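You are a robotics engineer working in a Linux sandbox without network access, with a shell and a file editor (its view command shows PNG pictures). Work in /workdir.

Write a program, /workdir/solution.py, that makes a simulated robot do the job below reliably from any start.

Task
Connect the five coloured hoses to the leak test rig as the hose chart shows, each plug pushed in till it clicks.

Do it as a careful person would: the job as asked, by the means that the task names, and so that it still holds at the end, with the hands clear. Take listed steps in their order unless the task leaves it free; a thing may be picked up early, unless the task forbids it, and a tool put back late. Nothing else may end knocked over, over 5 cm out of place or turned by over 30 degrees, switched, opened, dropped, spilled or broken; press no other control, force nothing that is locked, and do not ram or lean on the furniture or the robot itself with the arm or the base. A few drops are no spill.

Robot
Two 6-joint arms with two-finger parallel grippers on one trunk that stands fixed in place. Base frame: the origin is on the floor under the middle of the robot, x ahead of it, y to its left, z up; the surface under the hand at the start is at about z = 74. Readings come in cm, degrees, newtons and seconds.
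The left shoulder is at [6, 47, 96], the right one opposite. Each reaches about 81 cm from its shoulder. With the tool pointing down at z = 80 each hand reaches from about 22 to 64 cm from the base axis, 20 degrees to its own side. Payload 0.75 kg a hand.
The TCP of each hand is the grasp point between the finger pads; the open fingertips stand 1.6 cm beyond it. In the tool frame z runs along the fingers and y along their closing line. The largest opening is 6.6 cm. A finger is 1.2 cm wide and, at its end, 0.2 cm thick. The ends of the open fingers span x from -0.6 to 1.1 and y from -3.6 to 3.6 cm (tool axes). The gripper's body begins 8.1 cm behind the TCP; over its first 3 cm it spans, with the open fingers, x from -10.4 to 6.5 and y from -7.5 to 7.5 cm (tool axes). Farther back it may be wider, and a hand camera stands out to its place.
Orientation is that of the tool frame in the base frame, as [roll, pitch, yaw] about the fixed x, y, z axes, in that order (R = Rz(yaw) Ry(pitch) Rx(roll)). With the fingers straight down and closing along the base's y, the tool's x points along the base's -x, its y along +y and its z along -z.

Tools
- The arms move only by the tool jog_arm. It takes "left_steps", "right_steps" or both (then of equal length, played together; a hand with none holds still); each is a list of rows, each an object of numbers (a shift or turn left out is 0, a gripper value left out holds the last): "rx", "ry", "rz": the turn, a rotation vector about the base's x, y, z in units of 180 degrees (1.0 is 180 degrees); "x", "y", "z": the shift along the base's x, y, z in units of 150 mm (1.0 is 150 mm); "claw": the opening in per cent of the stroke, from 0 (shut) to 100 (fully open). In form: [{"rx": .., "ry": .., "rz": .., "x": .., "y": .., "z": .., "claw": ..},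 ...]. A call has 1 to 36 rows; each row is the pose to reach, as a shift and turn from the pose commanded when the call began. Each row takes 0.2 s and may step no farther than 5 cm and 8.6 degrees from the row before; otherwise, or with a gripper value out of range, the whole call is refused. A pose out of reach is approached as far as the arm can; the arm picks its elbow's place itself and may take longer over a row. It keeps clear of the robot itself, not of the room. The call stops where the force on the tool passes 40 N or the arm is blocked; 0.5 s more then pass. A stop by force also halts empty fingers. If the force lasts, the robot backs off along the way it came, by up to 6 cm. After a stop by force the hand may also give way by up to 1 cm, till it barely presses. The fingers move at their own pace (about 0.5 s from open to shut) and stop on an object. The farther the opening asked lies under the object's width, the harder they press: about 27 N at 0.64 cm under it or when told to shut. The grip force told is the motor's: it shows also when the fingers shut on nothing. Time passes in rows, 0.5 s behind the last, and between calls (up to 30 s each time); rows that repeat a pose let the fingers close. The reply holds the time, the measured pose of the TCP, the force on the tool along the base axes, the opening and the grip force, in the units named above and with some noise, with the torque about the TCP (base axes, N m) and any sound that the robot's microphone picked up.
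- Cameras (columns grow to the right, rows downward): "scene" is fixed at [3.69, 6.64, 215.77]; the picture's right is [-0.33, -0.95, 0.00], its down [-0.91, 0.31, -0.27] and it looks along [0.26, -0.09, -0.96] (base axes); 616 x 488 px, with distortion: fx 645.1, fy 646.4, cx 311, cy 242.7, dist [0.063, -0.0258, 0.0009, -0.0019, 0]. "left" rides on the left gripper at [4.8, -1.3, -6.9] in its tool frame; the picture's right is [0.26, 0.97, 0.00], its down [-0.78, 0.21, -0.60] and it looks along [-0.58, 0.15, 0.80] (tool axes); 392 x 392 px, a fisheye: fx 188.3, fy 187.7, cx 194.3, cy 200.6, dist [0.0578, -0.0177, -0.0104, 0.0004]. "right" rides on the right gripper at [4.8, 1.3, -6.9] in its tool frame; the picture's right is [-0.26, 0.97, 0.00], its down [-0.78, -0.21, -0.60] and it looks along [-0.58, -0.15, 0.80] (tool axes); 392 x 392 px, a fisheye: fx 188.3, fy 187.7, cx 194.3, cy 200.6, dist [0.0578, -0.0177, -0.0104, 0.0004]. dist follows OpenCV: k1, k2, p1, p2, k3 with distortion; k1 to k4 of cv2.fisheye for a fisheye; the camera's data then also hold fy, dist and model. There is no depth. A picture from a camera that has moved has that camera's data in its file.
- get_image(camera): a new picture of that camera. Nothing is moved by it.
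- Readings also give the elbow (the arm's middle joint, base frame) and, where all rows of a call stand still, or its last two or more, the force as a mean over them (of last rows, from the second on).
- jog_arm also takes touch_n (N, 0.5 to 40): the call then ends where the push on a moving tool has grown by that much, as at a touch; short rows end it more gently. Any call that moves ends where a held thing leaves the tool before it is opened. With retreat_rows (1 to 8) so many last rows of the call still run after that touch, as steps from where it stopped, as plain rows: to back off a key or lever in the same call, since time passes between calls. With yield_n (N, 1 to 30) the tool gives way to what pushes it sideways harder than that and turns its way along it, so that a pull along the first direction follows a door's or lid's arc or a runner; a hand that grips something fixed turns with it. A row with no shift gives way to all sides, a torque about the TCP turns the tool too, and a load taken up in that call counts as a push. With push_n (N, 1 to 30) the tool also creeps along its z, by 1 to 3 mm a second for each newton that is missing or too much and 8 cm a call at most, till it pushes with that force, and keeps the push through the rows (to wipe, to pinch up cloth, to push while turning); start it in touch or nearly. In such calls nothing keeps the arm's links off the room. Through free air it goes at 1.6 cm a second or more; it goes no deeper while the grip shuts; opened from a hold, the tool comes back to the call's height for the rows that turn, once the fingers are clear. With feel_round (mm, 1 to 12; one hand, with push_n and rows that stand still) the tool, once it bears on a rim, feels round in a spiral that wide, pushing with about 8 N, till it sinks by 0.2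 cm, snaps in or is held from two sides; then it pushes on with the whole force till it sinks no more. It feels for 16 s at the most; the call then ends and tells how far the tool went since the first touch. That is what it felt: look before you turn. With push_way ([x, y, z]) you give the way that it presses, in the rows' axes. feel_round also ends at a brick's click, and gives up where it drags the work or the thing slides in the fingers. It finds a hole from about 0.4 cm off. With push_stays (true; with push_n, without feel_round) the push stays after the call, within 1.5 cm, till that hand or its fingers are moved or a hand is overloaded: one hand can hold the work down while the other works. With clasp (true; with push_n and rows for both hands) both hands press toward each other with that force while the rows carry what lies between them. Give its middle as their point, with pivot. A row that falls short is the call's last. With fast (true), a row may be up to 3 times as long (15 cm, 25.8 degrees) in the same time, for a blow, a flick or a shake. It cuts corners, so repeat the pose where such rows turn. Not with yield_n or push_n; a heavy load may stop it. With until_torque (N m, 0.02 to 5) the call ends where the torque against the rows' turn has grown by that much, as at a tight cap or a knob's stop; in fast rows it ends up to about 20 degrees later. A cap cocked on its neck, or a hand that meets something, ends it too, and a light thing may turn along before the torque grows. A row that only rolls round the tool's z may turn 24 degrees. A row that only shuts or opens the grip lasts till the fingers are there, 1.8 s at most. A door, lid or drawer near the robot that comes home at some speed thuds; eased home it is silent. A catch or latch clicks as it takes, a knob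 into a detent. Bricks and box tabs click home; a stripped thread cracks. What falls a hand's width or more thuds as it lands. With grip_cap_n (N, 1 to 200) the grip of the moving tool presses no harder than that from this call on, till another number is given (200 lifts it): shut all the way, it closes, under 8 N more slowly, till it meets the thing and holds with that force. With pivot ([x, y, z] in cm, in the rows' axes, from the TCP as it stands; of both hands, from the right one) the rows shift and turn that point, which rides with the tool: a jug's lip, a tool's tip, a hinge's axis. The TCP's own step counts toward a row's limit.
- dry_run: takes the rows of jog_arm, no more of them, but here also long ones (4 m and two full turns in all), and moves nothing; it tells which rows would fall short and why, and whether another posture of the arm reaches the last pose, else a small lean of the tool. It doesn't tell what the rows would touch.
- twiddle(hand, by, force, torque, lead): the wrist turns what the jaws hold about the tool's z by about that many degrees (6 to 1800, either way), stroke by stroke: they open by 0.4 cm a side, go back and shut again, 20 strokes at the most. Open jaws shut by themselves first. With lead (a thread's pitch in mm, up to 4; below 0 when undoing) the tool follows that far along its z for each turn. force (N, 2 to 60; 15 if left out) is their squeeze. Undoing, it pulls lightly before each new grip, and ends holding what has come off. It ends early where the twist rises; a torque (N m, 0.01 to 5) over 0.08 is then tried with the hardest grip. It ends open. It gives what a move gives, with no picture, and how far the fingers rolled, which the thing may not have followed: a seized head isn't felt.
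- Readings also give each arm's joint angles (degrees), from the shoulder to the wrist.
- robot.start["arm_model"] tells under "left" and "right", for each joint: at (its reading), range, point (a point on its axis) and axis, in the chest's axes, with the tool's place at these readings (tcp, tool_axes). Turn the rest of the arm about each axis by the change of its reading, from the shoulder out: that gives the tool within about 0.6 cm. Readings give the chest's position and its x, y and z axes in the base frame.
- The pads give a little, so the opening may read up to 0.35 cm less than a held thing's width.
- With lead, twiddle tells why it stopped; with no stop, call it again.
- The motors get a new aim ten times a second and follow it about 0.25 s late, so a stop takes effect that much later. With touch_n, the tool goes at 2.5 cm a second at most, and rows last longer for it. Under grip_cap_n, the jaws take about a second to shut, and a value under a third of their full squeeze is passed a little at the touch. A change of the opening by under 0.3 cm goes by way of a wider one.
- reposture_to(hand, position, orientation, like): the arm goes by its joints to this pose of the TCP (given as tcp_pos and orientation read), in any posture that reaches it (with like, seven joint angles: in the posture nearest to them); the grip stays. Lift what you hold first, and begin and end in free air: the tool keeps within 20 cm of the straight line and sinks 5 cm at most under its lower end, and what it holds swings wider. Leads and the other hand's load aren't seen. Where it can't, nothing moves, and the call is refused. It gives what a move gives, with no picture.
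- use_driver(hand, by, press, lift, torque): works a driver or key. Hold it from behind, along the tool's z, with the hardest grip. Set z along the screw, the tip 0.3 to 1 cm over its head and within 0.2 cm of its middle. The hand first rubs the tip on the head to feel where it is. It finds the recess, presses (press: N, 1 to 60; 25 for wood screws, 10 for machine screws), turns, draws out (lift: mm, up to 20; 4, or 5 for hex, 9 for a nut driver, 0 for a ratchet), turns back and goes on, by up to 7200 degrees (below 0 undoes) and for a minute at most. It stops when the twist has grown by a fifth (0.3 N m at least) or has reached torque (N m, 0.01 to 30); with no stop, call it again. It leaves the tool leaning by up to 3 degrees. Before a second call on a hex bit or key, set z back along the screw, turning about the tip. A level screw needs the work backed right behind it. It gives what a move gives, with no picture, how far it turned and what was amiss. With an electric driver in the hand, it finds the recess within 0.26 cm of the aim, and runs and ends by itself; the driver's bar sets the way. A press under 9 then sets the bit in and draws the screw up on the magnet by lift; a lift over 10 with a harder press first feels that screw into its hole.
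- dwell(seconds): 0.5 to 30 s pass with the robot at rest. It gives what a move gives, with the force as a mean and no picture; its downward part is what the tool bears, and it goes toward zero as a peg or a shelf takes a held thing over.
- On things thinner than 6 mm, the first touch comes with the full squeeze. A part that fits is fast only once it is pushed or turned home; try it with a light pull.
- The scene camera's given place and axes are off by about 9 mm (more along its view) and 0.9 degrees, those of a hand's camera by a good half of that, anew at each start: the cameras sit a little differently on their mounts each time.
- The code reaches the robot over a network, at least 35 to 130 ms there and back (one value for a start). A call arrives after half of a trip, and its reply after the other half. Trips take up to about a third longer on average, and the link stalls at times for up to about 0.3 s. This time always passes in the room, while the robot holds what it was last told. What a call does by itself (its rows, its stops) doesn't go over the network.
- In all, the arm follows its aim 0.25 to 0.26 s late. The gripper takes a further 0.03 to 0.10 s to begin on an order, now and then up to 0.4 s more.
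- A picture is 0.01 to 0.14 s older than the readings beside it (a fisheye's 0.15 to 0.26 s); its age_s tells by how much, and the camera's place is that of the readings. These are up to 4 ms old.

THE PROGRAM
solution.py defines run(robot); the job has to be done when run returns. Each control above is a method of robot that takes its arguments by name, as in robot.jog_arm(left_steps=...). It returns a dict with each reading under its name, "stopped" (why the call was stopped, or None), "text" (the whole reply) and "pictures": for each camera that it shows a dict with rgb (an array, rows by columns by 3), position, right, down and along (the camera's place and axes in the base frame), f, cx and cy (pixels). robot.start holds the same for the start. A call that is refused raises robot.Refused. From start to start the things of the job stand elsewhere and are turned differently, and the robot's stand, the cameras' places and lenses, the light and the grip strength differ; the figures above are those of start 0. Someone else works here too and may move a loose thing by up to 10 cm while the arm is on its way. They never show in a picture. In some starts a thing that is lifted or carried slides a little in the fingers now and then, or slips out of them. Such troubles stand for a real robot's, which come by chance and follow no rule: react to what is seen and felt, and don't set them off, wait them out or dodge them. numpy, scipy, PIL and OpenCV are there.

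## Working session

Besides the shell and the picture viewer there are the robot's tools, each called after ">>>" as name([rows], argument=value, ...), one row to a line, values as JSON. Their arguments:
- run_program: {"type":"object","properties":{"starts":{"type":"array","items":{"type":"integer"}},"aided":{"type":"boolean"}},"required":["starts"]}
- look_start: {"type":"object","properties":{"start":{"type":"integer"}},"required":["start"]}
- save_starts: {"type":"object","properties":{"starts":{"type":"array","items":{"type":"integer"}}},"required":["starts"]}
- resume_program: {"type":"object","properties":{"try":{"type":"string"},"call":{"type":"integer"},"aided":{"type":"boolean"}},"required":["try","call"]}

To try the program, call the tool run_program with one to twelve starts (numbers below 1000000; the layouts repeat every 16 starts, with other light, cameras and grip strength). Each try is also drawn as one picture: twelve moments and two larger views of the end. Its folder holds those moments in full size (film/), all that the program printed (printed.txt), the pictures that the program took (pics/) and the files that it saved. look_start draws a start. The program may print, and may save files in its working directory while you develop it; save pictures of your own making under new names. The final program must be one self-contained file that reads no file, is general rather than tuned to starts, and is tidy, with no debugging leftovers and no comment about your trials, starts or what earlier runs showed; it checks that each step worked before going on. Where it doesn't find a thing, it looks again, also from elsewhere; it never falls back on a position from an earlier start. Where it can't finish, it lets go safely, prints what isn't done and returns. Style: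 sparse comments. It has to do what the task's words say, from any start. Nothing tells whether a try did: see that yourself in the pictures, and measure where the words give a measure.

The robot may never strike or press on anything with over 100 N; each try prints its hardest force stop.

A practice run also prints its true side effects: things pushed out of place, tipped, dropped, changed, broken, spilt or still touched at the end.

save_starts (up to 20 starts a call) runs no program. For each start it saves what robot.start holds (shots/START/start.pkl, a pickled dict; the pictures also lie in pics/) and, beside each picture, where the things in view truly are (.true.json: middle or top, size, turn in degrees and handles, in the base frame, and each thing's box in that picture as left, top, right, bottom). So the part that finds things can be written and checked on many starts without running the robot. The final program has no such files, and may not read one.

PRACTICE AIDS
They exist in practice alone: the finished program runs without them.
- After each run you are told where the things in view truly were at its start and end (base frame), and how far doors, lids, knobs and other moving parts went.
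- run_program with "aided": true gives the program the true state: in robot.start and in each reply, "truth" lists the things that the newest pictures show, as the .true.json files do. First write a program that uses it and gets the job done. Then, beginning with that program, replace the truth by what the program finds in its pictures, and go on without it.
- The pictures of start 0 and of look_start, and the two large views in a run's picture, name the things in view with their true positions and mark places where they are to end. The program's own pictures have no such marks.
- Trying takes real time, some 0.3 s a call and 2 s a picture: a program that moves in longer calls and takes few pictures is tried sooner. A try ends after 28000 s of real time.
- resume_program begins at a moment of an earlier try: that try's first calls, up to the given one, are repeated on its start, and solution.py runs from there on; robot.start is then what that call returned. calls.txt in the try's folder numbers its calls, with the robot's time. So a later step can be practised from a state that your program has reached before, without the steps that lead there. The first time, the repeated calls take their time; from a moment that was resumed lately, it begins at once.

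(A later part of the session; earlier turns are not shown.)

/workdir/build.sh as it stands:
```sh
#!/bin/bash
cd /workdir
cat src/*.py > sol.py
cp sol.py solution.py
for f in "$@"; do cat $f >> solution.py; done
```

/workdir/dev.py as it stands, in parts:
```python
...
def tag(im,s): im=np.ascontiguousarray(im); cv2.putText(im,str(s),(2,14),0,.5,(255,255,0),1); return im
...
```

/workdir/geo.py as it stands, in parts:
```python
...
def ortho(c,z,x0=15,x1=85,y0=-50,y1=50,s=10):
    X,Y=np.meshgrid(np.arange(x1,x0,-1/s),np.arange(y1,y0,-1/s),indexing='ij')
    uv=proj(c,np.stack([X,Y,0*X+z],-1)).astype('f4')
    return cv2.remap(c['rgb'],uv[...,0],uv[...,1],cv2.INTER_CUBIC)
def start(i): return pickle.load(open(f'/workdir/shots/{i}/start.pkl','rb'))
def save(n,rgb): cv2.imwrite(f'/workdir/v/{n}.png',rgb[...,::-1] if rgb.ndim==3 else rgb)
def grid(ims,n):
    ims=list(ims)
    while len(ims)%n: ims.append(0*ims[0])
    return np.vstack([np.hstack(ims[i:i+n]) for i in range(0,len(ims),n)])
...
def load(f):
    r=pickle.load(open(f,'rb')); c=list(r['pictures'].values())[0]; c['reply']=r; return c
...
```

```bash
cd /workdir && cat src/4_plugs.py; cat trace.py; cat dev.py
```

```text
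# ---------------------------------------------------------------- plugs
# A plug's frame: x toward its nose; ferrule from -2.5, six-sided body from -1.7 to 1.1, nose to 2.5.

COLOURS = ("black", "blue", "green", "red", "yellow")
NOSE, LYING, MIDDLE = 2.5, 0.8, -0.35 * X
BODY = prism((-1.65, 0.95), 0.89, 6)
FACES = np.array([[0, np.cos(a), np.sin(a), -0.77] for a in (np.arange(6) + 0.5) * 60 * DEG]
                 + [[-1, 0, 0, -1.65], [1, 0, 0, -0.95]])
EDGES = np.array([[k, k + 6, k, (k - 1) % 6] for k in range(6)]
                 + [[6 * end + k, 6 * end + (k + 1) % 6, k, 6 + end] for end in (0, 1) for k in range(6)])


class Plug:
    def __init__(self, colour, pose, quality):
        self.colour, self.pose, self.quality = colour, pose, quality
        self.p, (self.roll, self.pitch, self.heading) = pose[:3], wrapped(pose[3:])
        self.R = Rotation.from_euler("xyz", pose[3:], degrees=True).as_matrix()


def frames(poses):
    return poses[..., :3], Rotation.from_euler("xyz", poses[..., 3:], degrees=True).as_matrix()


def balanced(view):
    """The picture relative to the colour and the local brightness of the table."""
    rays = view.rays()
    x, y, _ = np.moveaxis(view.eye + rays * view.eye[2] / np.maximum(-rays[..., 2:], 1e-3), -1, 0)
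    table = view.free & (x < -1.5) & (x > -29) & (abs(y) < 48)
    rgb = blur(view.rgb / (np.median(view.rgb[table if table.sum() > 500 else view.free], 0) + 1), 0.6)
    bare = table & (rgb.min(2) > 0.6) & (np.ptp(rgb, axis=2) < 0.12)
    sums = cv2.resize(blur(shrink(np.dstack([rgb.mean(2) * bare, bare]), 4), 5), bare.shape[::-1]) + 0.02
    return rgb * sums[..., 1:] / sums[..., :1]


def tint(rgb, colour):
    r, g, b = np.moveaxis(rgb, -1, 0)
    if colour == "black":
        return np.clip(0.75 - 2 * rgb.max(-1) + rgb.min(-1), 0, None)
    return np.clip({"blue": b - np.maximum(r, 2 * g - b), "green": g - np.maximum(r, b), "red": r - np.maximum(g, 2 * g - b),
                    "yellow": np.minimum(r, g) - b - abs(r - g) / 2}[colour], 0, None)


def painted(rgb, colour):
    return tint(rgb, colour) > (0.15 if colour == "black" else 0.05 + 0.18 * rgb.max(-1))


def outline_score(view, image, poses, width):
    """Mean step of the image across the body's outline for each pose; pixels that are NaN do not count."""
    places, axes = frames(poses)
    width = max(width * view.camera.focal[0] / norm(places[0] - view.eye), 1.1 + 3 * width)
    corners = view.pixels(places[:, None] + BODY @ axes.transpose(0, 2, 1))
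    facing = np.einsum("nij,ni->nj", axes, view.eye - places) @ FACES[:, :3].T + FACES[:, 3] > 0
    n, edge = np.nonzero(facing[:, EDGES[:, 2]] != facing[:, EDGES[:, 3]])
    a, b = corners[n, EDGES[edge, 0]], corners[n, EDGES[edge, 1]]
    out = unit(b - a)[:, ::-1] * [width, -width]
    out *= np.sign(((a - corners.mean(1)[n]) * out).sum(1, keepdims=True))
    pixels = a + np.array([0.125, 0.375, 0.625, 0.875])[:, None, None] * (b - a)
    step = np.nan_to_num(sample(image, pixels - out) - sample(image, pixels + out), nan=0.25).mean(0)
    return np.bincount(n, step * norm(b - a), len(places)) / (np.bincount(n, norm(b - a), len(places)) + 1e-9)


def maximise(score, start, scatter, rounds=10, count=250):
    random = np.random.default_rng(0)
    trials = start + scatter * random.normal(size=(2 * count, len(start)))
    for _ in range(rounds):
        scores = score(trials)
        best = trials[np.argsort(-scores)[:count // 8]]
        trials = best[:8].mean(0) + random.normal(size=(count, len(best))) @ (best - best.mean(0)) * 1.2 / len(best) ** 0.5
        trials[0] = best[0]
    return best[0], scores.max()


def paint_image(view, rgb, usable, colour, place):
    """1 where the colour is as strong as at the place, 0 on the table, NaN where something else is in the way."""
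    image, own = tint(rgb, colour), painted(rgb, colour)
    level = np.percentile(sample(image, view.pixels(place + lattice(*[spread(0.5, 0.25)] * 2, [0]))), 65)
    others = np.any([painted(rgb, other) for other in COLOURS if other != colour], 0) & ~own
    return np.where(usable & ~others, np.minimum(image / max(level, 0.1), 1), np.nan).astype(np.float32)


def fit_plug(shots, colour, start, doubt):
    """The plug that best suits these (view, paint image) shots; its quality is that in the last one."""
    def score(poses):
        return (sum(outline_score(*shot, poses, width) for shot in shots)
                - 0.03 * np.sqrt(1 + ((poses - start) / doubt) ** 2).sum(1))

    pose = start
    for width, scatter in ((0.25, [0.35, 0.35, 0.35, 1, 8, 8]), (0.1, [0.15, 0.15, 0.15, 10, 3, 4])):
        pose, _ = maximise(score, pose, np.minimum(scatter, doubt), 8, 160)
    return Plug(colour, pose, outline_score(*shots[-1], pose[None], 0.3)[0])


def orient(view, image, plug):
    """Turns the plug round if its hose shows at the other end."""
    fan = lattice(np.arange(2.3, 3.9, 0.2), spread(0.4, 0.1), [0])
    ahead, behind = (np.nan_to_num(sample(image, view.pixels(plug.p + (fan * [way, 1, 1] + MIDDLE) @ plug.R.T)), nan=0.3)
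                     .reshape(-1, 9).max(1).mean() for way in (1, -1))
    if ahead < behind + 0.4 * plug.R[0, 0]:
        return plug
    return Plug(plug.colour, np.r_[plug.p + 2 * plug.R @ MIDDLE, -plug.roll, -plug.pitch, plug.heading + 180], plug.quality)


def find_plugs(view, usable, colours=COLOURS, middle=(-17, 0), half=(17, 48)):
    """Plugs that lie on the table, the clearest first."""
    xs, ys = (centre + spread(extent, 0.125) for centre, extent in zip(middle, half))
    rgb, patch = balanced(view), lattice(xs, ys, [LYING]).reshape(len(xs), len(ys), 3)
    top = sample(np.dstack([rgb, usable]), view.pixels(patch))
    seen = (top[..., 3] > 0.9) & (patch[..., 0] < -0.8)
    masks = {colour: painted(top[..., :3], colour) & seen for colour in COLOURS}
    bare, plugs = seen & ~np.any(list(masks.values()), 0), []
    trials = lattice(spread(0.6, 0.3), spread(0.6, 0.3), [0], [0], [0], np.arange(-90, 90, 12))
    trials[:, :3] -= frames(trials)[1] @ MIDDLE
    for colour in colours:
        own = blur(masks[colour], 4)
        density = own / (own + blur(bare, 4) + 0.1) * (blur(bare, 14) > 0.15)
        peaks = (density > 0.62) & (density == cv2.dilate(density, np.ones((15, 15))))
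        places = []
        for place in patch[peaks][np.argsort(-density[peaks])]:
            if len(places) < 8 and all(norm(place - other) > 1 for other in places):
                places.append(place)
                image, poses = paint_image(view, rgb, usable, colour, place), trials + np.r_[place, 0, 0, 0]
                scores = outline_score(view, image, poses, 0.35)
                if scores.max() > 0.4:
                    plug = fit_plug([(view, image)], colour, poses[scores.argmax()], [2, 2, 0.15, 15, 3, 40])
                    plugs.append(orient(view, image, plug))
    return distinct(plug for plug in sorted(plugs, key=lambda plug: -plug.quality) if plug.quality > 0.45)


def distinct(plugs):
    kept = []
    for plug in plugs:
        if all(other.colour != plug.colour or norm(other.p - plug.p) > 1.6 for other in kept):
            kept.append(plug)
    return kept


def plug_shadow(view, plugs):
    """Pixels that plugs at these (place, axes) may cover."""
    solids = [Solid(p + prism((-2.6, 1.3), 1.1, 8) @ R.T) for p, R in plugs]
    return cast(solids, view.eye, view.rays())[1] >= 0


def hose_points(view, usable, cells, ends):
    """Points over these cells where a hose shows; ends tells for each colour how many of its plugs are in the rig."""
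    rgb, points = balanced(view), [np.zeros((0, 3))]
    lying, arching = (np.c_[cells, np.interp(cells[:, 0], (-19, -12, -6), heights)]
                      for heights in ((0.5, 0.5, 0.5), (0.5, 3.2, 4.9)))
    for colour, count in ends.items():
        mask = painted(rgb, colour) & usable
        for layer in ([lying], [lying, arching], [arching])[count]:
            points.append(layer[sample(mask, view.pixels(layer)) > 0.5])
    return np.concatenate(points)


def rim(x, radius, degrees, roll=None):
    """Points on a rim of the plug by their angle from above, with outward ways; six-sided if a roll is given."""
    face = degrees if roll is None else np.round((degrees - roll) / 60) * 60 + roll
    phi, face = np.radians(degrees), np.radians(face)
    radius = radius / np.cos(phi - face)
    return np.c_[0 * phi + x, radius * np.sin(phi), radius * np.cos(phi)], np.c_[0 * phi, np.sin(face), np.cos(face)]


def plug_marks(view, colour, roll):
    """Edges and bright rims of a plug seen from behind: (image, is a bright line, weight, rim)."""
    rgb = balanced(view)
    light, white = np.log(rgb.mean(2) + 0.1), np.log(rgb.min(2) + 0.15)
    paint = -light if colour == "black" else 2 * tint(rgb, colour) / (rgb.max(2) + 0.3)
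    top = np.arange(-75, 76, 10)
    return [(paint, False, 1, rim(0.95, 0.77, top, roll)),
            (paint, False, 0.7, rim(-1.65, 0.77, np.r_[85:150:10, -85:-150:-10], roll)),
            (-paint, False, 0.3, rim(-1.72, 0.45, spread(90, 15))),
            (light, True, 0.7, rim(-1.66, 0.73, top, roll)),
            (white, True, 1, rim(-2.48, 0.42, spread(100, 12.5)))]


def marks_score(view, marks, places, axes):
    total = 0
    for image, bright_line, weight, (points, ways) in marks:
        middle, outside = (view.pixels(places[:, None] + at @ axes.transpose(0, 2, 1))
                           for at in (points, points + 0.05 * ways))
        out = unit(outside - middle) * (2.5 if bright_line else 1.5)
        inner, outer = sample(image, middle - out), sample(image, middle + out)
        strength = 2 * sample(image, middle) - inner - outer - abs(inner - outer) / 2 if bright_line else inner - outer
        total = total + weight * np.arcsinh(strength / 0.2).mean(1)
    return total


def fit_held(view, colour, held, opening):
    """The held plug's (place, axes) in the tool frame, sought near the given ones, and how well it shows."""
    marks = plug_marks(view, colour, 30 if opening < 1.57 else 0)
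    place, axes, doubt = view.p + view.R @ held[0], view.R @ held[1], np.array([0.25, 0.03, 0.12, 5, 3, 0.7])

    def score(poses):
        shifts, turns = frames(poses)
        return (marks_score(view, marks, place + shifts @ axes.T, axes @ turns)
                - 0.06 * np.sqrt(1 + (poses / doubt) ** 2).sum(1))

    pose, quality = max((maximise(score, np.r_[along, np.zeros(5)], [0.3, 0.06, 0.2, 5, 5, 1], 12)
                         for along in (-0.7, -0.2, 0.2, 0.7, 1.3)), key=lambda fit: fit[1])
    shift, turned = frames(pose * [1, 1, 1, 0, 1, 1])
    return (held[0] + held[1] @ shift, held[1] @ turned), quality


# ---------------------------------------------------------------- chart

DOTS = np.array([23.2, 16.5, 9.8, 5.9, 2.1, -3.4, -7.2, -11, -17.1, -23.2])


def chart_colours(view):
    """The colours of the chart's row of dots, which stand for the sockets from left to right; None if unclear."""
    zs, ys = np.arange(10, 28, 0.2), np.arange(-48, 48, 0.2)
    plane = lattice([22], zs, ys)[:, [0, 2, 1]].reshape(len(zs), len(ys), 3)
    sheet = sample(view.rgb * view.free[..., None], view.pixels(plane))
    sheet = (sheet + 5) / (cv2.morphologyEx(blur(sheet, 1), cv2.MORPH_CLOSE, np.ones((21, 21))) + 5)
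    disc = cv2.getStructuringElement(cv2.MORPH_ELLIPSE, (5, 5))
    blots = blur(cv2.morphologyEx(1 - sheet.min(2), cv2.MORPH_OPEN, disc), 2.5)
    blots -= np.maximum(np.roll(blots, 9, 1), np.roll(blots, -9, 1))

    def cells(rows):
        y, z, scale, slope, skew = rows.T[..., None]
        return np.stack([y + scale * DOTS + skew * (DOTS ** 2 - 200) - ys[0], z + slope * DOTS - zs[0]], -1) / 0.2

    def score(rows):
        return sample(blots, cells(rows)).mean(1)

    rows = lattice(spread(20, 0.5), 19 + spread(5, 0.5), 1 + spread(0.15, 0.03), spread(0.06, 0.03), spread(0.004, 0.002))
    row, _ = maximise(score, rows[score(rows).argmax()], [0.3, 0.3, 0.015, 0.015, 0.001])
    dots = sample(blur(sheet, 1.5), cells(row[None]))[0]
    tints = np.array([tint(dots, colour) for colour in COLOURS])
    names = [COLOURS[k] for k in tints.argmax(0)]
    clear = tints.max(0).min() > 0.08 and sample(blots, cells(row[None])).min() > 0.1
    return names if clear and all(names.count(colour) == 2 for colour in COLOURS) else None




def _trace():
    import functools
    np.set_printoptions(precision=2,suppress=True,linewidth=200)
    f=open('trace.txt','w'); st={'n':0,'d':0}
    globals()['_say']=lambda *a:print('%4d'%_Rec.n,' '*st['d'],*a,file=f,flush=True)
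    def sh(a):
        if isinstance(a,Plug): return '%s%s h%.0f p%.0f r%.0f q%.2f'%(a.colour,a.p,a.heading,a.pitch,a.roll,a.quality)
        if isinstance(a,Grasp): return 'G%s'%a.args
        if isinstance(a,Hand): return a.side
        if isinstance(a,View): return 'V%.2f'%getattr(a,'match',-1)
        if isinstance(a,(list,tuple)): return '('+', '.join(filter(None,map(sh,a)))+')'
        if isinstance(a,np.ndarray): return str(a) if a.size<7 else ''
        if isinstance(a,(float,np.floating)): return '%.2f'%a
        return str(a) if isinstance(a,(int,str,bool,type(None),np.integer,np.bool_,set)) else ''
    def wrap(o,n,pre=True):
        g=o[n] if isinstance(o,dict) else getattr(o,n)
        def w(*a,**k):
            if pre: _say('>',n,sh(a))
            st['d']+=1
            try: r=g(*a,**k)
            except Exception as e: st['d']-=1; _say('!',n,repr(e)); raise
            st['d']-=1
            if n=='look':
                import pickle; h=a[0]; _say('look',h.side,'%.2f'%r.match,r.placed,'p',r.p,'e',h.error[:3],h.error[3:]/DEG,'op',h.arm.opening)
                pickle.dump((_Rec.n,h.side,r.p,r.R,r.match,h.origin,h.camera.place,a[1:]),open('views.pkl','ab'))
            elif r is not None or not pre: _say('<',n,sh(r))
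            return r
        o.__setitem__(n,w) if isinstance(o,dict) else setattr(o,n,w)
    for n in ('connect','pick','insert','push','put_down','search','check','press_home'):
        if hasattr(Job,n): wrap(Job,n)
    for n in ('overview','choose','examine','burdened','seat_gap'): wrap(Job,n,False)
    wrap(Hand,'look',False); wrap(Hand,'let_go')
    gi=Grasp.__init__
    def g2(s,*a): gi(s,*a); s.args=np.array(a[1:],float).round(1).tolist()
    Grasp.__init__=g2
    for n in ('find_hole','fit_held','chart_colours','seat_gap'):
        if n in globals(): wrap(globals(),n,False)
class _Rec:
    n=0
    def __init__(s,r):
        s._r=r; s.Refused=r.Refused; s.start=r.start; s._f=open('log.pkl','wb'); s._w('start',{},r.start)
    def _w(s,*a):
        import pickle; pickle.dump(a,s._f); s._f.flush()
    def __getattr__(s,n):
        f=getattr(s._r,n)
        def g(**kw):
            r=f(**kw); _Rec.n+=1; s._w(n,kw,dict(r))
            if r.get('stopped') or r.get('heard'): _say('*',r.get('stopped'),r.get('heard'))
            return r
        return g
_run=run
def run(robot):
    import time; t=time.time(); _trace()
    try: _run(_Rec(robot))
    finally: print('real',round(time.time()-t),'cpu',round(time.process_time()))
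from sol import *
import geo, pickle, time, types, glob, sys
from geo import save, grid, up, log
np.set_printoptions(precision=2,suppress=True,linewidth=190)
def pose(r,h): return np.array(r[h+'_tcp_pos']),Rotation.from_euler('xyz',r[h+'_orientation'],degrees=True).as_matrix()
def fake(r,h): p,R=pose(r,h); return types.SimpleNamespace(p=p,R=R)
def shots(L,h):
    o=[]; last=L[0][2]
    for i,(n,kw,r) in enumerate(L):
        if n!='get_image': last=r
        if h in (r.get('pictures') or {}): o.append(types.SimpleNamespace(i=i,rgb=r['pictures'][h]['rgb'],op=last[h+'_opening'],p=pose(last,h)[0],R=pose(last,h)[1],truth=r.get('truth'),last=last))
    return o
def camera(L,h):
    c=Camera(L[0][2]['pictures'][h],fake(L[0][2],h)); c.calibrate([(s.rgb,s.op) for s in shots(L,h)[:2]]); return c
def outline(rgb,m,col=(255,0,255)):
    o=np.array(rgb,'u1'); o[grow(m,1)&~m]=col; return o
flip=lambda im:np.ascontiguousarray(im[::-1,::-1])
gam=lambda im,g=.7:(255*(np.clip(im,0,255)/255)**g).astype('u1')
def views(run,st):
    L=log(run,st); f=open(glob.glob(f'/workdir/runs/{run:03d}_start{st}/views.pkl')[0],'rb'); o={}; C={}
    while True:
        try: n,h,p,R,m,org,place,args=pickle.load(f)
        except EOFError: return L,o
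        if h not in C: C[h]=Camera(L[0][2]['pictures'][h],fake(L[0][2],h)); C[h].place=place
        v=View(C[h],L[n][2]['pictures'][h]['rgb'],L[n-1][2][h+'_opening'],p,R); v.h=h; v.n=n; v.match=m; v.args=args; v.op=L[n-1][2][h+'_opening']; v.last=L[n-1][2]; v.key=(run,st,n)
        v.org=np.array([min((52,57),key=lambda x:abs(x-org[0])) if min(abs(org[0]-52),abs(org[0]-57))<1 else round(org[0]),5*round(org[1]/5),74.]); v.org0=org
        v.truth=[(t['name'].split()[0],t['centre']-v.org,(t['yaw']+270)%360-180,t['tilt']-90) for t in L[n][2].get('truth') or [] if 'plug' in t['name']]; o[n]=v
def trace(run,st): return open(glob.glob(f'/workdir/runs/{run:03d}_start{st}/trace.txt')[0]).read().split('\n')
def tag(im,s): im=np.ascontiguousarray(im); cv2.putText(im,str(s),(2,14),0,.5,(255,255,0),1); return im
def origin(run,st):
    f=open(glob.glob(f'/workdir/runs/{run:03d}_start{st}/views.pkl')[0],'rb'); org=pickle.load(f)[5]
    return np.array([min((52,57),key=lambda x:abs(x-org[0])) if min(abs(org[0]-52),abs(org[0]-57))<1 else round(org[0]),5*round(org[1]/5),74.])
def plugs_of(r,org): return [(t['name'].split()[0],t['centre']-org,(t['yaw']+270)%360-180,t['tilt']-90) for t in r.get('truth') or [] if 'plug' in t['name']]
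def topview(vs,x0=-36,x1=0,y0=-46,y1=46,s=8,z=.5):
    xs,ys=np.arange(x1,x0,-1/s),np.arange(y1,y0,-1/s); P=lattice(xs,ys,[z]).reshape(len(xs),len(ys),3); best=np.full(P.shape[:2],1e9); o=np.zeros(P.shape,'f4')
    for v in vs:
        px=v.pixels(P).astype('f4'); d=norm(P-v.eye)+100*(sample(v.free,px)<.5); m=d<best; best[m]=d[m]; o[m]=cv2.remap(v.rgb,px,None,cv2.INTER_CUBIC)[m]
    return np.clip(o,0,255).astype('u1')
```

```bash
cd /workdir && for f in acts.py pushes.py jl.py mock.py geo.py ed.py sheet.py calls.py moves.py; do echo "== $f"; cat $f; done; ls runs
```

```text
== acts.py
# acts.py RUN st[:a-b].. : one line per action
from dev import *
import re
run=int(sys.argv[1])
for a in sys.argv[2:]:
    st,_,rg=a.partition(':'); lo,hi=map(int,(rg or '0-99999').split('-')); print('start',st,end='')
    for l in trace(run,st):
        m=re.match(r'\s*(\d+)\s+(.*)',l)
        if not m or not lo<=int(m[1])<=hi: continue
        n,t=m[1],m[2]; o=None
        if t.startswith('< choose'): o='\n%s %s'%(n,t.split()[-1][:3])
        elif t.startswith('< examine'): k=re.search(r'\[(.*?)\] h(\S+)',t); o='(%.0f,%.0f,h%s)'%(*map(float,k[1].split()[:2]),k[2])
        elif t.startswith('> pick'): g=eval(t[t.index('G[')+1:].split(']')[0]+']'); o='%s[t%d h%d r%d a%.1f]'%('L' if 'left' in t else 'R',g[1],g[2],g[3],g[4])
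        elif t.startswith('< burdened True'): o='BURD'
        elif t.startswith('> put_down'): o='put@'+n
        elif t.startswith('> insert'): o='ins%s@%s'%(t[-2],n)
        elif t.startswith('< push'): o='OK' if 'True' in t else 'x'
        elif t.startswith('> search'): o='search'
        elif t.startswith('> tug'): o='tug@'+n
        elif t.startswith('> press_home'): o='home'+t[13:]
        elif t.startswith('< seat_gap'): o='g'+t.split()[-1].replace('0.','.').replace('None','-')
        elif t.startswith('* stopped'): o=('SLIP@' if 'held' in t else 'STOP@')+n
        elif t.startswith('! connect') and 'stopped' not in t: o='!'+t[-18:-2]
        if o: print(o,end=' ')
    print()
== pushes.py
from dev import *
import re
run=int(sys.argv[1]); A=[]; verb=sys.argv[2]=='v'
for st in sys.argv[2+verb:]:
    L,V=views(run,st); org=origin(run,st); rows=[]; seat=[]
    for l in trace(run,st):
        m=re.match(r'\s*(\d+)\s+(.*)',l)
        if not m: continue
        n,t=int(m[1]),m[2]
        if t.startswith('> insert'): port=int(t[-2]); col=t.split(',')[1].strip(); k=0
        if t.startswith('> press_home'): port=None
        if t.startswith('< fit_held'): fh=t[11:]
        if t.startswith('> push'): n0=n; contact=np.array(re.search(r'\[(.*?)\]',t)[1].split(),float)
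        if t.startswith('< push') and port is not None:
            v=V[max(x for x in V if x<n0)]; h=v.h; ok='True' in t; tr=lambda i:min(plugs_of(L[i][2],org),key=lambda q:norm(q[1]-SEATED[port]))
            a=tr(n0); e=tr(n-1); p0=pose(v.last,h)[0]; est=v.p+pose(L[n0][2],h)[0]-p0-contact
            if ok: seat.append(tr(n+2)[1]-SEATED[port])
            rows.append((n0,h[0],port,k,ok,a[1]-SOCKETS[port]+NOSE*X,a[2],a[3],est,e[1]-SOCKETS[port]+NOSE*X,n-1-n0,v.match,fh[-5:-1],v.op)); k+=1
    b=np.median(seat,0); print('start',st,'bias',b,'first try %d/%d'%(sum(r[4] for r in rows if r[3]==0),sum(r[3]==0 for r in rows)))
    for r in rows:
        A.append(np.r_[r[4],r[5]-b,r[6],r[7],r[8],r[10]])
        if verb and not r[4] and r[3]<3: print(' ',*r[:4],(r[5]-b).round(1),'h%d p%d'%r[6:8],'est',r[8].round(1),'end',(r[9]-b).round(1),r[10],'m%.2f'%r[11],*r[12:])
A=np.array(A)
for ok in(1,0): B=A[A[:,0]==ok,1:]; print(ok,len(B),np.median(B,0),1.48*np.median(abs(B-np.median(B,0)),0))
== jl.py
# jl.py RUN st:a-b : joint level log (commanded change, achieved change, lag)
from dev import *
run=int(sys.argv[1])
def joints(run,st):
    L=log(run,st); rb=types.SimpleNamespace(start=L[0][2]); A={h:Arm(rb,h) for h in('left','right')}; o={}
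    for i,(n,kw,r) in enumerate(L):
        if n=='reposture_to': a=A[kw['hand']]; a.read(r); a.aim=np.array(kw['position']),Rotation.from_euler('xyz',kw['orientation'],degrees=True).as_matrix(); a.astray=False
        elif n=='jog_arm':
            h='left' if 'left_steps' in kw else 'right'; a=A[h]; w=kw[h+'_steps'][-1]; a.read(r)
            a.aim=a.aim[0]+15*np.array([w[k] for k in 'xyz']),turn(np.pi*np.array([w['r'+k] for k in 'xyz']))@a.aim[1]
            if r['stopped']: a.aim=a.slack(); a.astray=True
        else: continue
        o[i]=types.SimpleNamespace(h=a.side,p=a.p,R=a.R,q=a.q/DEG,c=(a.q+a.sag+a.lag())/DEG,F=a.force,op=a.opening,bad=a.astray,rows=len(kw.get(a.side+'_steps',[])))
    return L,o
if __name__=='__main__':
  for a in sys.argv[2:]:
    st,ns=a.split(':'); lo,hi=map(int,ns.split('-')); L,J=joints(run,st); org=origin(run,st); last=None; print('start',st)
    for i,j in J.items():
        if lo<=i<=hi:
            t=min(plugs_of(L[i][2],org),key=lambda t:norm(t[1]+org-j.p)); print(i,j.p-org,t[1].round(1),'dq',(j.q-last.q).round(1),'lag',(j.c-j.q).round(1),j.F.round())
        last=j
== mock.py
from dev import *
import sol
L,V=views(9,0)
class R:
    start=L[0][2]
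    class Refused(Exception): pass
    def __init__(s): s.a={h:Arm(s,h) for h in('left','right')}; s.c={h:(s.a[h].p,s.a[h].R) for h in s.a}; s.op={h:6.6 for h in s.a}; s.t=0
    def rep(s):
        r={'stopped':None}
        for h,a in s.a.items():
            a.q=a.inverse(*s.c[h],a.q)-a.sag; p,M,_=a.forward(a.q)
            r.update({h+'_tcp_pos':p,h+'_orientation':Rotation.from_matrix(M).as_euler('xyz',degrees=True),h+'_force':[0,0,0],h+'_opening':s.op[h],h+'_joint angles':np.insert(a.q/DEG,2,0)})
        return r
    def dwell(s,seconds): s.t+=.5; return s.rep()
    def reposture_to(s,hand,position,orientation,like=None): s.c[hand]=np.array(position),Rotation.from_euler('xyz',orientation,degrees=True).as_matrix(); return s.rep()
    def jog_arm(s,**k):
        (h,rows),=k.items(); h=h[:-6]; w=rows[-1]; p,M=s.c[h]; s.t+=.5+.2*len(rows)
        A=np.array([[0]*6]+[[r[x] for x in('x','y','z','rx','ry','rz')] for r in rows]); assert norm(np.diff(A[:,:3],axis=0)).max()*15<5,'step'
        T=turn(A[:,3:]*np.pi); assert norm(angle(T[1:]@T[:-1].transpose(0,2,1))).max()<8.6*DEG
        s.c[h]=p+15*A[-1,:3],T[-1]@M
        if 'claw' in w: s.op[h]=max(w['claw']*.066,1.7)
        return s.rep()
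    def get_image(s,camera): return {'pictures':{camera:{'rgb':[v for v in V.values() if v.h==camera and v.op>6][1].rgb}}}
rb=R(); J=Job(rb); J.chart="black blue black blue yellow yellow red green red green".split()
for h in J.hands: v=[v for v in V.values() if v.h==h.side][1]; h.origin=v.org0; h.camera.place=v.camera.place
def T(n,f):
    t=time.time(); t0=rb.t
    try: r=f()
    except Failed as e: r=repr(e)
    print(n,r if not isinstance(r,list) else len(r),'cpu %.1f sim %.1f'%(time.time()-t,rb.t-t0)); return r
P=T('overview',J.overview); c=J.choose(P); print(c); own=J.credible(P,c); pl,port=J.pair(own,J.open_ports(c)); print(pl.pose,port)
J.examine=lambda h,p:(p,h.peer(p.p)); sol.fit_plug=lambda s,c,st,d:Plug(c,st,1); sol.fit_held=lambda v,c,h,o:(h,3)
T('connect',lambda:J.connect(own)); print(J.hands[0].pose()[0],J.hands[1].pose()[0])
T('check',lambda:J.check(3)); J.hands[0].held=nominal_hold(30); T('burd',lambda:J.burdened(J.hands[0],'red')); T('rec',J.recover); J.seat_gap=lambda *a:None; sol.find_plugs=lambda *a:[]; T('search',lambda:J.search('red'))
== geo.py
import numpy as np, cv2, pickle, json
def axes(c): 
    R=np.array([c['right'],c['down'],c['along']],float); u,_,v=np.linalg.svd(R); return u@v
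def proj_cam(c,q):
    q=np.asarray(q,float); d=np.asarray(c['dist'])
    if c['model']=='fisheye':
        r=np.hypot(q[...,0],q[...,1])+1e-12; t=np.arctan2(r,q[...,2]); t2=t*t
        s=t*(1+t2*(d[0]+t2*(d[1]+t2*(d[2]+t2*d[3]))))/r
        x,y=q[...,0]*s,q[...,1]*s
    else:
        a,b=q[...,0]/q[...,2],q[...,1]/q[...,2]; r2=a*a+b*b
        s=1+r2*(d[0]+r2*(d[1]+r2*d[4]))
        x=a*s+2*d[2]*a*b+d[3]*(r2+2*a*a); y=b*s+d[2]*(r2+2*b*b)+2*d[3]*a*b
    return np.stack([c['cx']+c['f']*x,c['cy']+c['fy']*y],-1)
def proj(c,P): return proj_cam(c,(np.asarray(P,float)-c['position'])@axes(c).T)
def rays_cam(c,uv):
    uv=np.asarray(uv,float).reshape(-1,1,2); K=np.array([[c['f'],0,c['cx']],[0,c['fy'],c['cy']],[0,0,1]])
    if c['model']=='fisheye':
        d=c['dist']; xy=(uv[:,0]-[c['cx'],c['cy']])/[c['f'],c['fy']]; r=np.hypot(*xy.T)+1e-12; t=r.copy()
        for _ in range(30):
            t2=t*t; t=r/(1+t2*(d[0]+t2*(d[1]+t2*(d[2]+t2*d[3]))))
        return np.c_[xy*(np.sin(t)/r)[:,None],np.cos(t)]
    n=cv2.undistortPoints(uv,K,np.asarray(c['dist'],float))[:,0]
    q=np.c_[n,np.ones(len(n))]; return q/np.linalg.norm(q,axis=1)[:,None]
def rays(c,uv): return rays_cam(c,uv)@axes(c)
def on_z(c,uv,z):
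    d=rays(c,uv); return c['position']+d*((z-c['position'][2])/d[:,2])[:,None]
def ortho(c,z,x0=15,x1=85,y0=-50,y1=50,s=10):
    X,Y=np.meshgrid(np.arange(x1,x0,-1/s),np.arange(y1,y0,-1/s),indexing='ij')
    uv=proj(c,np.stack([X,Y,0*X+z],-1)).astype('f4')
    return cv2.remap(c['rgb'],uv[...,0],uv[...,1],cv2.INTER_CUBIC)
def start(i): return pickle.load(open(f'/workdir/shots/{i}/start.pkl','rb'))
def save(n,rgb): cv2.imwrite(f'/workdir/v/{n}.png',rgb[...,::-1] if rgb.ndim==3 else rgb)
def grid(ims,n):
    ims=list(ims)
    while len(ims)%n: ims.append(0*ims[0])
    return np.vstack([np.hstack(ims[i:i+n]) for i in range(0,len(ims),n)])
def up(im,k): return cv2.resize(im,None,fx=k,fy=k,interpolation=cv2.INTER_CUBIC)
def load(f):
    r=pickle.load(open(f,'rb')); c=list(r['pictures'].values())[0]; c['reply']=r; return c
def pin(c,along,f,w,h,up=(0,0,1)):
    a=np.array(along,float); a/=np.linalg.norm(a); r=np.cross(a,up); r/=np.linalg.norm(r); d=np.cross(a,r)
    U,V=np.meshgrid(np.arange(w)-w/2,np.arange(h)-h/2)
    uv=proj(c,c['position']+a+U[...,None]/f*r+V[...,None]/f*d).astype('f4')
    return cv2.remap(c['rgb'],uv[...,0],uv[...,1],cv2.INTER_CUBIC)
def log(d,st='*'):
    import glob
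    f=open(glob.glob(f'/workdir/runs/{d:03d}_start{st}/log.pkl')[0],'rb'); o=[]
    try:
        while True: o.append(pickle.load(f))
    except EOFError: return o
== ed.py
def sub(f,a,b):
    import glob
    f=glob.glob('/workdir/src/%s*'%f)[0] if len(str(f))==1 else f
    s=open(f).read(); assert s.count(a)==1,(f,a,s.count(a)); open(f,'w').write(s.replace(a,b))
== sheet.py
# sheet.py run st:n,n st:n ...
from dev import *
run=int(sys.argv[1]); ims=[]
for a in sys.argv[2:]:
    st,ns=a.split(':'); L=log(run,st)
    for n in map(int,ns.split(',')):
        while L[n][0]!='get_image': n-=1
        ims.append(tag(flip(gam(list(L[n][2]['pictures'].values())[0]['rgb'],.85)),f'{st}:{n}'))
save('a',grid(ims,min(4,len(ims))) if len(ims)>2 else up(grid(ims,len(ims)),1.7))
== calls.py
# calls.py run st:a-b ...
from dev import *
run=int(sys.argv[1])
for a in sys.argv[2:]:
    st,ns=a.split(':'); L=log(run,st); a,b=map(int,ns.split('-')); print('start',st); aim={}
    for i,(n,kw,r) in enumerate(L[:b+1]):
        if n=='reposture_to': aim[kw['hand']]=np.array(kw['position'])
        if n!='jog_arm': continue
        h='left' if 'left_steps' in kw else 'right'; w=kw[h+'_steps'][-1]; p,R=pose(r,h); aim[h]=aim.get(h,p)+15*np.array([w[k] for k in 'xyz'])
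        T=[t for t in r.get('truth') or [] if 'plug' in t['name']]; t=min(T,key=lambda t:norm(t['centre']-p)) if T else None
        if i>=a: print(i,h[0],len(kw[h+'_steps']),p,(aim[h]-p).round(1),np.round(r[h+'_orientation']),'F',np.round(r[h+'_force']),r[h+'_opening'],*((t['centre'],t['yaw']+90,t['tilt']-90) if t else ()),r.get('heard') or '','STOP' if r['stopped'] else '')
        if r['stopped']: aim[h]=p
== moves.py
# moves.py RUN st.. : true plug poses at each overview (changes only)
from dev import *
run=int(sys.argv[1])
for st in sys.argv[2:]:
    L,V=views(run,st); last=[]; print('start',st,next(iter(V.values())).org)
    for n,v in V.items():
        if v.op<6 or v.p[2]<18 or v.R[0,2]>.6: continue
        o=[]
        for c,p,h,t in v.truth:
            if not any(c==a and norm(p-b)<.8 and abs(h-d)<8 for a,b,d in last): last.append((c,p,h)); o.append('%s(%.0f,%.0f%s,h%.0f)'%(c[:3],p[0],p[1],',z%.0f'%p[2] if p[2]>1.2 else '',h))
        if o: print(' ',n,*o)
002_start0
003_start0
004_start0
005_start17
005_start21
005_start25
005_start31
006_start0
007_start16
008_start0
009_start0
009_start1
009_start5
009_start9
010_start1
011_start0
011_start1
011_start13
011_start2
011_start6
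011_start9
012_start1
012_start12
012_start13
012_start14
012_start5
012_start6
012_start7
012_start8
```

View /workdir/start0/pics/000_scene.png

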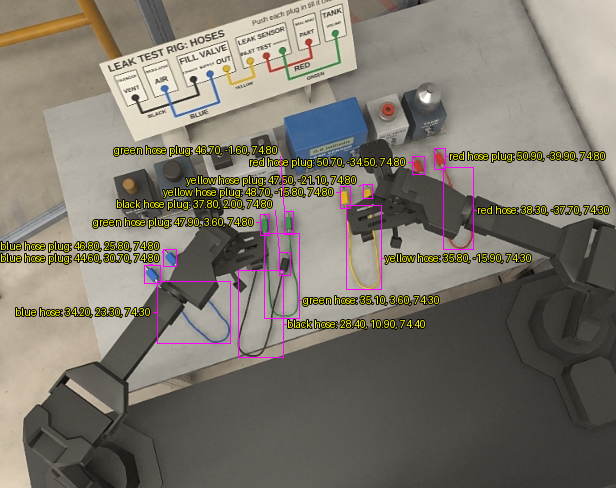

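```bash
cd /workdir && ./build.sh trace.py && python acts.py 11 0 6 9 && python pushes.py 11 v 0 6 9 13 1 2
```

```text
start 0
15 gre (-10,3,h-14) R[t30 h-13 r0 a-0.3] ins7@27 OK 
48 gre (-8,9,h42) R[t30 h41 r0 a-0.3] ins9@60 OK 
80 bla (-13,-15,h44) R[t15 h44 r0 a-0.3] put@94 
104 bla (-17,1,h64) L[t25 h49 r-24 a-0.3] ins2@118 OK 
139 yel (-8,-11,h-2) R[t30 h-1 r0 a-0.3] BURD put@153 
163 yel (-12,-8,h30) R[t30 h29 r-12 a-1.0] ins4@177 OK 
197 yel (-3,-18,h-2) R[t40 h13 r-12 a-1.0] ins5@210 x x STOP@247 x x x x put@284 
294 yel (-9,-2,h19) R[t35 h18 r0 a-0.3] ins5@307 OK 
326 blu (-10,31,h23) L[t30 h23 r0 a-0.3] ins1@337 OK 
356 blu (-12,36,h36) L[t30 h36 r0 a-0.3] ins3@368 x x x x OK 
420 bla search g- ! it seemed to be 
457 red (-6,-30,h4) R[t30 h4 r-12 a-0.3] BURD put@471 
480 bla (-20,-13,h-179) R[t15 h1 r0 a-0.3] put@494 
504 bla (-19,-3,h-89) L[t30 h-89 r12 a-1.0] ins0@518 x x x x put@568 
578 bla (-11,28,h-3) L[t25 h11 r0 a0.3] ins0@589 OK 
611 red (-11,-29,h-4) R[t30 h-3 r-12 a-0.3] ins6@622 OK 
641 red (-7,-35,h-43) R[t30 h-42 r0 a-0.3] SLIP@656 
664 red (-8,-35,h-52) R[t35 h-51 r0 a-0.3] ins8@677 OK g.00 g-.09 g-.08 g-.09 g-.17 g-.03 g-.17 g- g-.13 g-.10 
730 gre (-7,4,h65) R[t30 h50 r0 a-1.0] BURD put@744 
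754 gre (-12,-14,h-7) R[t35 h-6 r0 a-0.3] BURD put@767 
776 gre (-14,-17,h20) R[t30 h5 r0 a-0.3] ins7@787 OK g.02 g-.09 g-.11 g-.07 g-.24 g-.04 g-.11 g-.03 g-.09 g-.07 
start 6
15 gre (-7,5,h12) R[t30 h26 r12 a-0.3] ins7@31 x x x x x OK 
94 gre ! it seemed to be 
104 gre (-7,11,h21) R[t40 h35 r12 a-1.0] BURD put@118 
128 gre (-13,0,h46) R[t30 h45 r0 a-0.3] BURD put@142 
152 gre (-11,-3,h31) R[t35 h31 r0 a-1.0] ins9@164 OK 
186 bla (-19,11,h28) L[t30 h27 r0 a-0.3] ins2@199 x OK 
231 bla (-13,2,h-43) L[t30 h-42 r0 a-0.3] ins0@243 OK 
268 yel (-12,-14,h1) R[t35 h0 r0 a-0.3] ins4@280 OK 
301 yel (-9,-21,h-19) R[t30 h-19 r0 a-0.3] ins5@315 x x x x x OK 
391 red (-16,-23,h-86) R[t30 h-85 r0 a-0.3] ins6@402 OK 
422 red (-19,-23,h-94) R[t30 h-93 r0 a-0.3] ins8@433 OK 
453 blu (-13,25,h7) L[t30 h22 r0 a-0.3] BURD put@466 
475 blu (-15,30,h20) L[t35 h19 r0 a-0.3] ins1@486 OK 
505 blu (-16,18,h-53) L[t30 h-67 r0 a-0.3] ins3@518 x x OK g-.01 g-.09 g-.14 g-.00 g.01 g.04 g-.05 g-.09 g-.09 g.04 
start 9
15 gre (-13,-4,h-29) R[t30 h-14 r0 a-0.3] ins7@27 OK 
47 gre (-10,2,h35) R[t30 h35 r0 a-0.3] ins9@59 OK 
80 yel (-9,-11,h-26) L[t30 h-26 r0 a-0.3] ins4@92 OK 
115 yel (-11,-16,h-45) R[t30 h-44 r0 a-0.3] ins5@130 x OK 
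162 red (-9,-21,h-15) R[t30 h-14 r0 a-0.3] BURD put@178 
188 red (-13,-20,h1) R[t35 h0 r0 a-0.3] BURD put@202 
212 red (-17,-15,h17) R[t30 h16 r0 a-0.3] ins6@226 OK 
246 red (-12,-26,h-31) R[t30 h-30 r0 a-0.3] ins8@257 x OK 
285 bla (-11,17,h11) L[t30 h11 r0 a-0.3] ins0@296 OK 
316 bla (-9,11,h-43) L[t30 h-27 r12 a-0.3] ins2@327 OK 
346 blu (-9,26,h-6) L[t30 h8 r0 a-0.3] ins3@357 OK 
377 blu (-7,32,h29) L[t30 h29 r0 a-0.3] BURD put@390 
399 blu (-8,29,h29) L[t35 h29 r0 a-0.3] BURD put@412 
421 blu (-9,27,h20) L[t35 h35 r0 a-0.3] ins1@434 OK g-.11 g-.17 g-.13 g-.11 g-.01 g-.15 g-.07 g- g-.12 g-.07 
489 gre (-9,-14,h11) R[t30 h10 r0 a-0.3] BURD put@502 
511 gre (-12,-19,h3) R[t35 h3 r0 a-0.3] ins7@523 x OK g-.07 g-.05 g-.09 g-.09 g-.01 g-.05 g-.16 g-.12 g-.10 g-.08 
start 0 bias [0.03 0.   0.07] first try 10/13
  221 r 5 0 [-0.6  0.1 -0.1] h-4 p-5 est [-0.4  0.1 -0.2] end [-0.   0.2 -0.2] 2 m0.77 3.02 1.5
  228 r 5 1 [-0.6 -0.1  0.2] h-5 p-5 est [-0.4 -0.   0.1] end [ 0.1  0.1 -0.1] 3 m0.76 3.34 1.5
  240 r 5 2 [-0.7 -0.1  0.5] h-4 p-5 est [-0.3 -0.1  0.1] end [1.  0.  0.3] 7 m0.76 3.42 1.5
  376 l 3 0 [-0.3 -0.1 -0.1] h1 p-1 est [-0.3 -0.  -0.1] end [-0.  -0.3 -0.2] 2 m0.65 4.60 1.69
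  384 l 3 1 [-0.3 -0.1  0. ] h1 p0 est [-0.3 -0.   0. ] end [-0.  -0.4 -0.1] 2 m0.64 4.69 1.69
  392 l 3 2 [-0.1 -0.1  0.2] h1 p1 est [-0.3 -0.   0.1] end [-0.  -0.4  0. ] 2 m0.64 4.71 1.69
  529 l 0 0 [-0.  -0.1 -0.7] h-3 p-4 est [-0.6 -0.1 -0.2] end [-0.  -0.2 -1.1] 2 m0.74 2.94 1.48
  540 l 0 1 [ 0.1  0.  -0.2] h1 p2 est [-0.4 -0.1  0.1] end [ 0.8  0.  -0.4] 3 m0.73 2.85 1.48
  551 l 0 2 [ 0.1  0.  -0.2] h1 p1 est [-0.4 -0.   0. ] end [ 0.8  0.  -0.4] 3 m0.71 2.71 1.48
start 6 bias [-0.02  0.    0.07] first try 6/10
  39 r 7 0 [-0.3  0.   0. ] h1 p0 est [-0.3  0.  -0.1] end [ 0.   0.3 -0.1] 2 m0.75 3.73 1.48
  47 r 7 1 [-0.3  0.1  0.1] h1 p0 est [-0.4  0.1  0.1] end [0.  0.3 0. ] 2 m0.75 3.51 1.48
  55 r 7 2 [-0.2  0.1  0.3] h1 p0 est [-0.3  0.1  0.1] end [0.  0.3 0.1] 2 m0.75 3.64 1.48
  210 l 2 0 [-0.3  0.1 -0.2] h0 p0 est [-0.5  0.  -0.2] end [ 0.  -0.4 -0.2] 2 m0.79 4.90 1.69
  326 r 5 0 [-0.5  0.1  0.1] h0 p0 est [-0.3  0.1  0. ] end [0.  0.5 0.1] 2 m0.77 4.00 1.69
  334 r 5 1 [-0.4  0.   0.2] h0 p0 est [-0.3 -0.   0.1] end [0.  0.3 0. ] 2 m0.78 4.04 1.69
  345 r 5 2 [-0.4 -0.1  0.2] h0 p0 est [-0.4 -0.1 -0.1] end [0.  0.2 0.1] 2 m0.77 4.13 1.69
  528 l 3 0 [-0.3 -0.1  0. ] h0 p-1 est [-0.4 -0.1 -0. ] end [ 0.1 -0.1 -0.1] 2 m0.68 4.26 1.67
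  536 l 3 1 [-0.   0.   0.1] h1 p-1 est [-0.3  0.   0. ] end [ 0.1 -0.2 -0.1] 2 m0.68 4.69 1.67
start 9 bias [0.03 0.   0.07] first try 8/11
  138 r 5 0 [-0.3  0.   0. ] h-1 p-1 est [-0.4  0.  -0. ] end [-0.   0.3 -0.2] 2 m0.80 3.79 1.7
  264 r 8 0 [-0.3 -0.1 -0.1] h-3 p-4 est [-0.3 -0.1 -0. ] end [-0.   0.1 -0.1] 2 m0.76 2.85 1.7
  532 r 7 0 [-0.6  0.   0.1] h-1 p-7 est [-0.3  0.  -0. ] end [0.1 0.  0.1] 3 m0.68 2.15 1.7
start 13 bias [-0.97  0.    0.07] first try 8/10
  120 r 5 0 [ 0.7 -2.  -0.2] h-4 p-3 est [ 0.7 -1.9 -0.2] end [ 1.2 -3.  -1.3] 1 m0.72 3.33 1.5
  130 r 5 1 [ 0.7 -2.1 -0.3] h-1 p1 est [ 0.7 -2.1 -0.3] end [ 1.2 -3.1 -1. ] 1 m0.69 3.44 1.5
  140 r 5 2 [-0.3 -2.2 -1.1] h-1 p0 est [-0.4 -2.  -1.3] end [ 1.2 -3.2 -1.1] 3 m0.71 3.59 1.5
  603 r 8 0 [-0.   0.3  0.3] h0 p0 est [-0.1  0.2  0.2] end [-0.   0.5 -0.2] 2 m0.71 4.26 1.7
  614 r 8 1 [-0.1  0.   0. ] h-1 p-1 est [-0.3  0.2 -0. ] end [1.2 0.  0. ] 6 m0.67 4.28 1.7
  627 r 8 2 [-0.2  0.   0.2] h-2 p-1 est [-0.3  0.  -0. ] end [1.2 0.  0.1] 7 m0.70 4.16 1.7
start 1 bias [0.03 0.   0.07] first try 7/9
  100 l 3 0 [-0.3 -0.1 -0.1] h0 p-1 est [-0.4 -0.  -0. ] end [-0.  -0.4 -0.3] 2 m0.77 3.91 1.51
  108 l 3 1 [-0.3  0.   0. ] h0 p-1 est [-0.3  0.1  0. ] end [-0.  -0.3 -0.3] 2 m0.76 3.58 1.49
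  119 l 3 2 [-0.2 -0.2  0.1] h0 p0 est [-0.3 -0.1 -0. ] end [-0.  -0.5  0. ] 2 m0.77 3.73 1.49
  206 r 2 0 [-0.9  0.1 -0.2] h0 p-1 est [-0.5  0.1 -0.3] end [-0.   0.2  0.1] 3 m0.75 3.28 1.69
start 2 bias [0.03 0.   0.07] first try 9/10
  469 l 3 0 [-0.3  0.  -0.1] h-3 p-2 est [-0.3  0.   0. ] end [-0.  -0.5 -0.3] 2 m0.64 2.79 1.6
  476 l 3 1 [-0.6 -0.1 -0.1] h-2 p-3 est [-0.4  0.  -0.1] end [-0.  -0.3 -0.1] 3 m0.64 3.61 1.52
  484 l 3 2 [-0.7  0.   0.2] h-1 p-2 est [-0.4  0.1 -0. ] end [-0.  -0.4  0. ] 3 m0.65 4.27 1.51
1 59 [-0.4   0.    0.    0.   -1.   -0.36  0.01 -0.02  4.  ] [0.15 0.15 0.15 1.48 1.48 0.05 0.05 0.05 0.  ]
0 50 [-0.28  0.   -0.05  0.   -0.5  -0.35 -0.02 -0.04  2.  ] [0.19 0.15 0.22 1.48 0.74 0.09 0.1  0.12 0.  ]
```

```bash
cd /workdir && cat > lay.py <<'E'
from dev import *
ims=[]
for i in range(16):
    s=geo.start(i); c=s['pictures']['scene']
    T=__import__('json').load(open(glob.glob(f'shots/{i}/pics/*scene*.true.json')[0]))
    T=T if isinstance(T,list) else T.get('things',T)
    print(i,*['%s(%.0f,%.0f,h%.0f)'%(t['name'][:3],t['centre'][0],t['centre'][1],(t['yaw']+270)%360-180) for t in sorted(T,key=lambda t:-t['centre'][1]) if 'plug' in t['name']])
    ims.append(tag(geo.ortho(c,74.5,14,68,-50,50,4),i))
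save('a',grid(ims,4))
E
python lay.py
```

```text
0 blu(45,31,h23) blu(47,26,h23) bla(41,7,h-30) gre(48,4,h-13) bla(38,2,h-32) gre(47,-2,h-14) yel(49,-16,h-12) yel(48,-21,h-12) red(51,-34,h2) red(51,-40,h2)
1 blu(48,23,h-29) blu(45,18,h-29) bla(44,8,h30) bla(47,3,h25) gre(52,-4,h-32) gre(49,-8,h-29) yel(46,-21,h4) yel(46,-26,h4) red(43,-38,h-14) red(41,-43,h-14)
2 blu(37,33,h30) blu(40,28,h30) bla(48,19,h7) bla(51,13,h6) gre(51,4,h-38) gre(48,-0,h-40) yel(48,-7,h22) yel(50,-12,h22) red(44,-22,h-3) red(44,-28,h-3)
3 blu(48,31,h28) blu(50,26,h28) bla(50,17,h26) bla(52,12,h24) gre(50,2,h0) gre(48,-3,h-4) yel(49,-14,h-13) yel(48,-19,h-13) red(50,-29,h7) red(50,-34,h7)
4 blu(51,40,h0) blu(51,35,h0) bla(43,16,h-33) bla(40,11,h-33) gre(48,3,h-8) gre(47,-2,h-8) yel(51,-12,h7) yel(52,-18,h7) red(39,-22,h28) red(41,-26,h28)
5 blu(40,29,h-1) blu(40,23,h2) bla(50,20,h-24) bla(48,15,h-24) gre(47,8,h-10) gre(46,3,h-10) yel(40,-10,h12) yel(41,-15,h12) red(47,-27,h4) red(47,-32,h4)
6 blu(42,30,h21) blu(44,24,h21) bla(38,11,h27) gre(49,10,h13) bla(40,7,h33) gre(50,5,h13) yel(45,-14,h-1) yel(46,-20,h6) red(43,-26,h-28) red(40,-30,h-31)
7 blu(48,23,h31) blu(51,19,h31) bla(45,12,h0) bla(45,7,h0) gre(51,1,h8) gre(51,-5,h8) yel(43,-10,h-10) yel(41,-14,h-8) red(49,-25,h8) red(49,-31,h8)
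8 blu(44,41,h11) blu(45,36,h11) bla(48,19,h7) bla(49,14,h7) gre(44,2,h24) gre(46,-3,h26) yel(45,-9,h-4) yel(44,-14,h-9) red(51,-25,h-2) red(51,-31,h-2)
9 blu(44,37,h-7) blu(43,31,h-7) bla(41,22,h10) bla(42,17,h11) gre(41,6,h-24) gre(39,1,h-29) yel(43,-6,h-26) yel(41,-11,h-26) red(43,-16,h-17) red(42,-21,h-17)
10 blu(43,30,h-37) blu(40,26,h-37) bla(41,14,h-18) bla(39,9,h-18) gre(42,-1,h-4) gre(42,-6,h-4) yel(46,-12,h3) yel(46,-18,h3) red(45,-22,h7) red(46,-28,h7)
11 blu(51,19,h3) blu(51,14,h3) bla(52,8,h-3) bla(49,4,h-7) gre(50,-2,h-13) gre(49,-7,h-17) yel(47,-16,h9) yel(48,-21,h9) red(51,-34,h-6) red(50,-40,h-6)
12 blu(51,29,h10) blu(52,23,h10) bla(41,14,h39) gre(51,12,h4) bla(44,10,h40) gre(51,7,h4) yel(47,-8,h-7) yel(46,-13,h-7) red(47,-23,h19) red(48,-28,h19)
13 blu(52,26,h-4) blu(52,20,h-4) bla(49,12,h-37) bla(46,7,h-39) gre(42,-8,h34) gre(45,-12,h33) yel(39,-14,h5) yel(40,-19,h5) red(48,-28,h-32) red(46,-33,h-28)
14 blu(45,33,h3) blu(45,27,h3) bla(41,6,h-8) gre(52,4,h-1) bla(40,1,h-7) gre(52,-1,h-1) yel(44,-6,h-10) yel(43,-12,h-10) red(43,-29,h18) red(44,-34,h18)
15 blu(49,27,h-20) blu(47,22,h-20) bla(47,16,h-7) bla(46,11,h-7) gre(51,3,h5) gre(51,-2,h5) yel(45,-20,h-31) yel(42,-25,h-31) red(51,-28,h10) red(52,-33,h10)
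```

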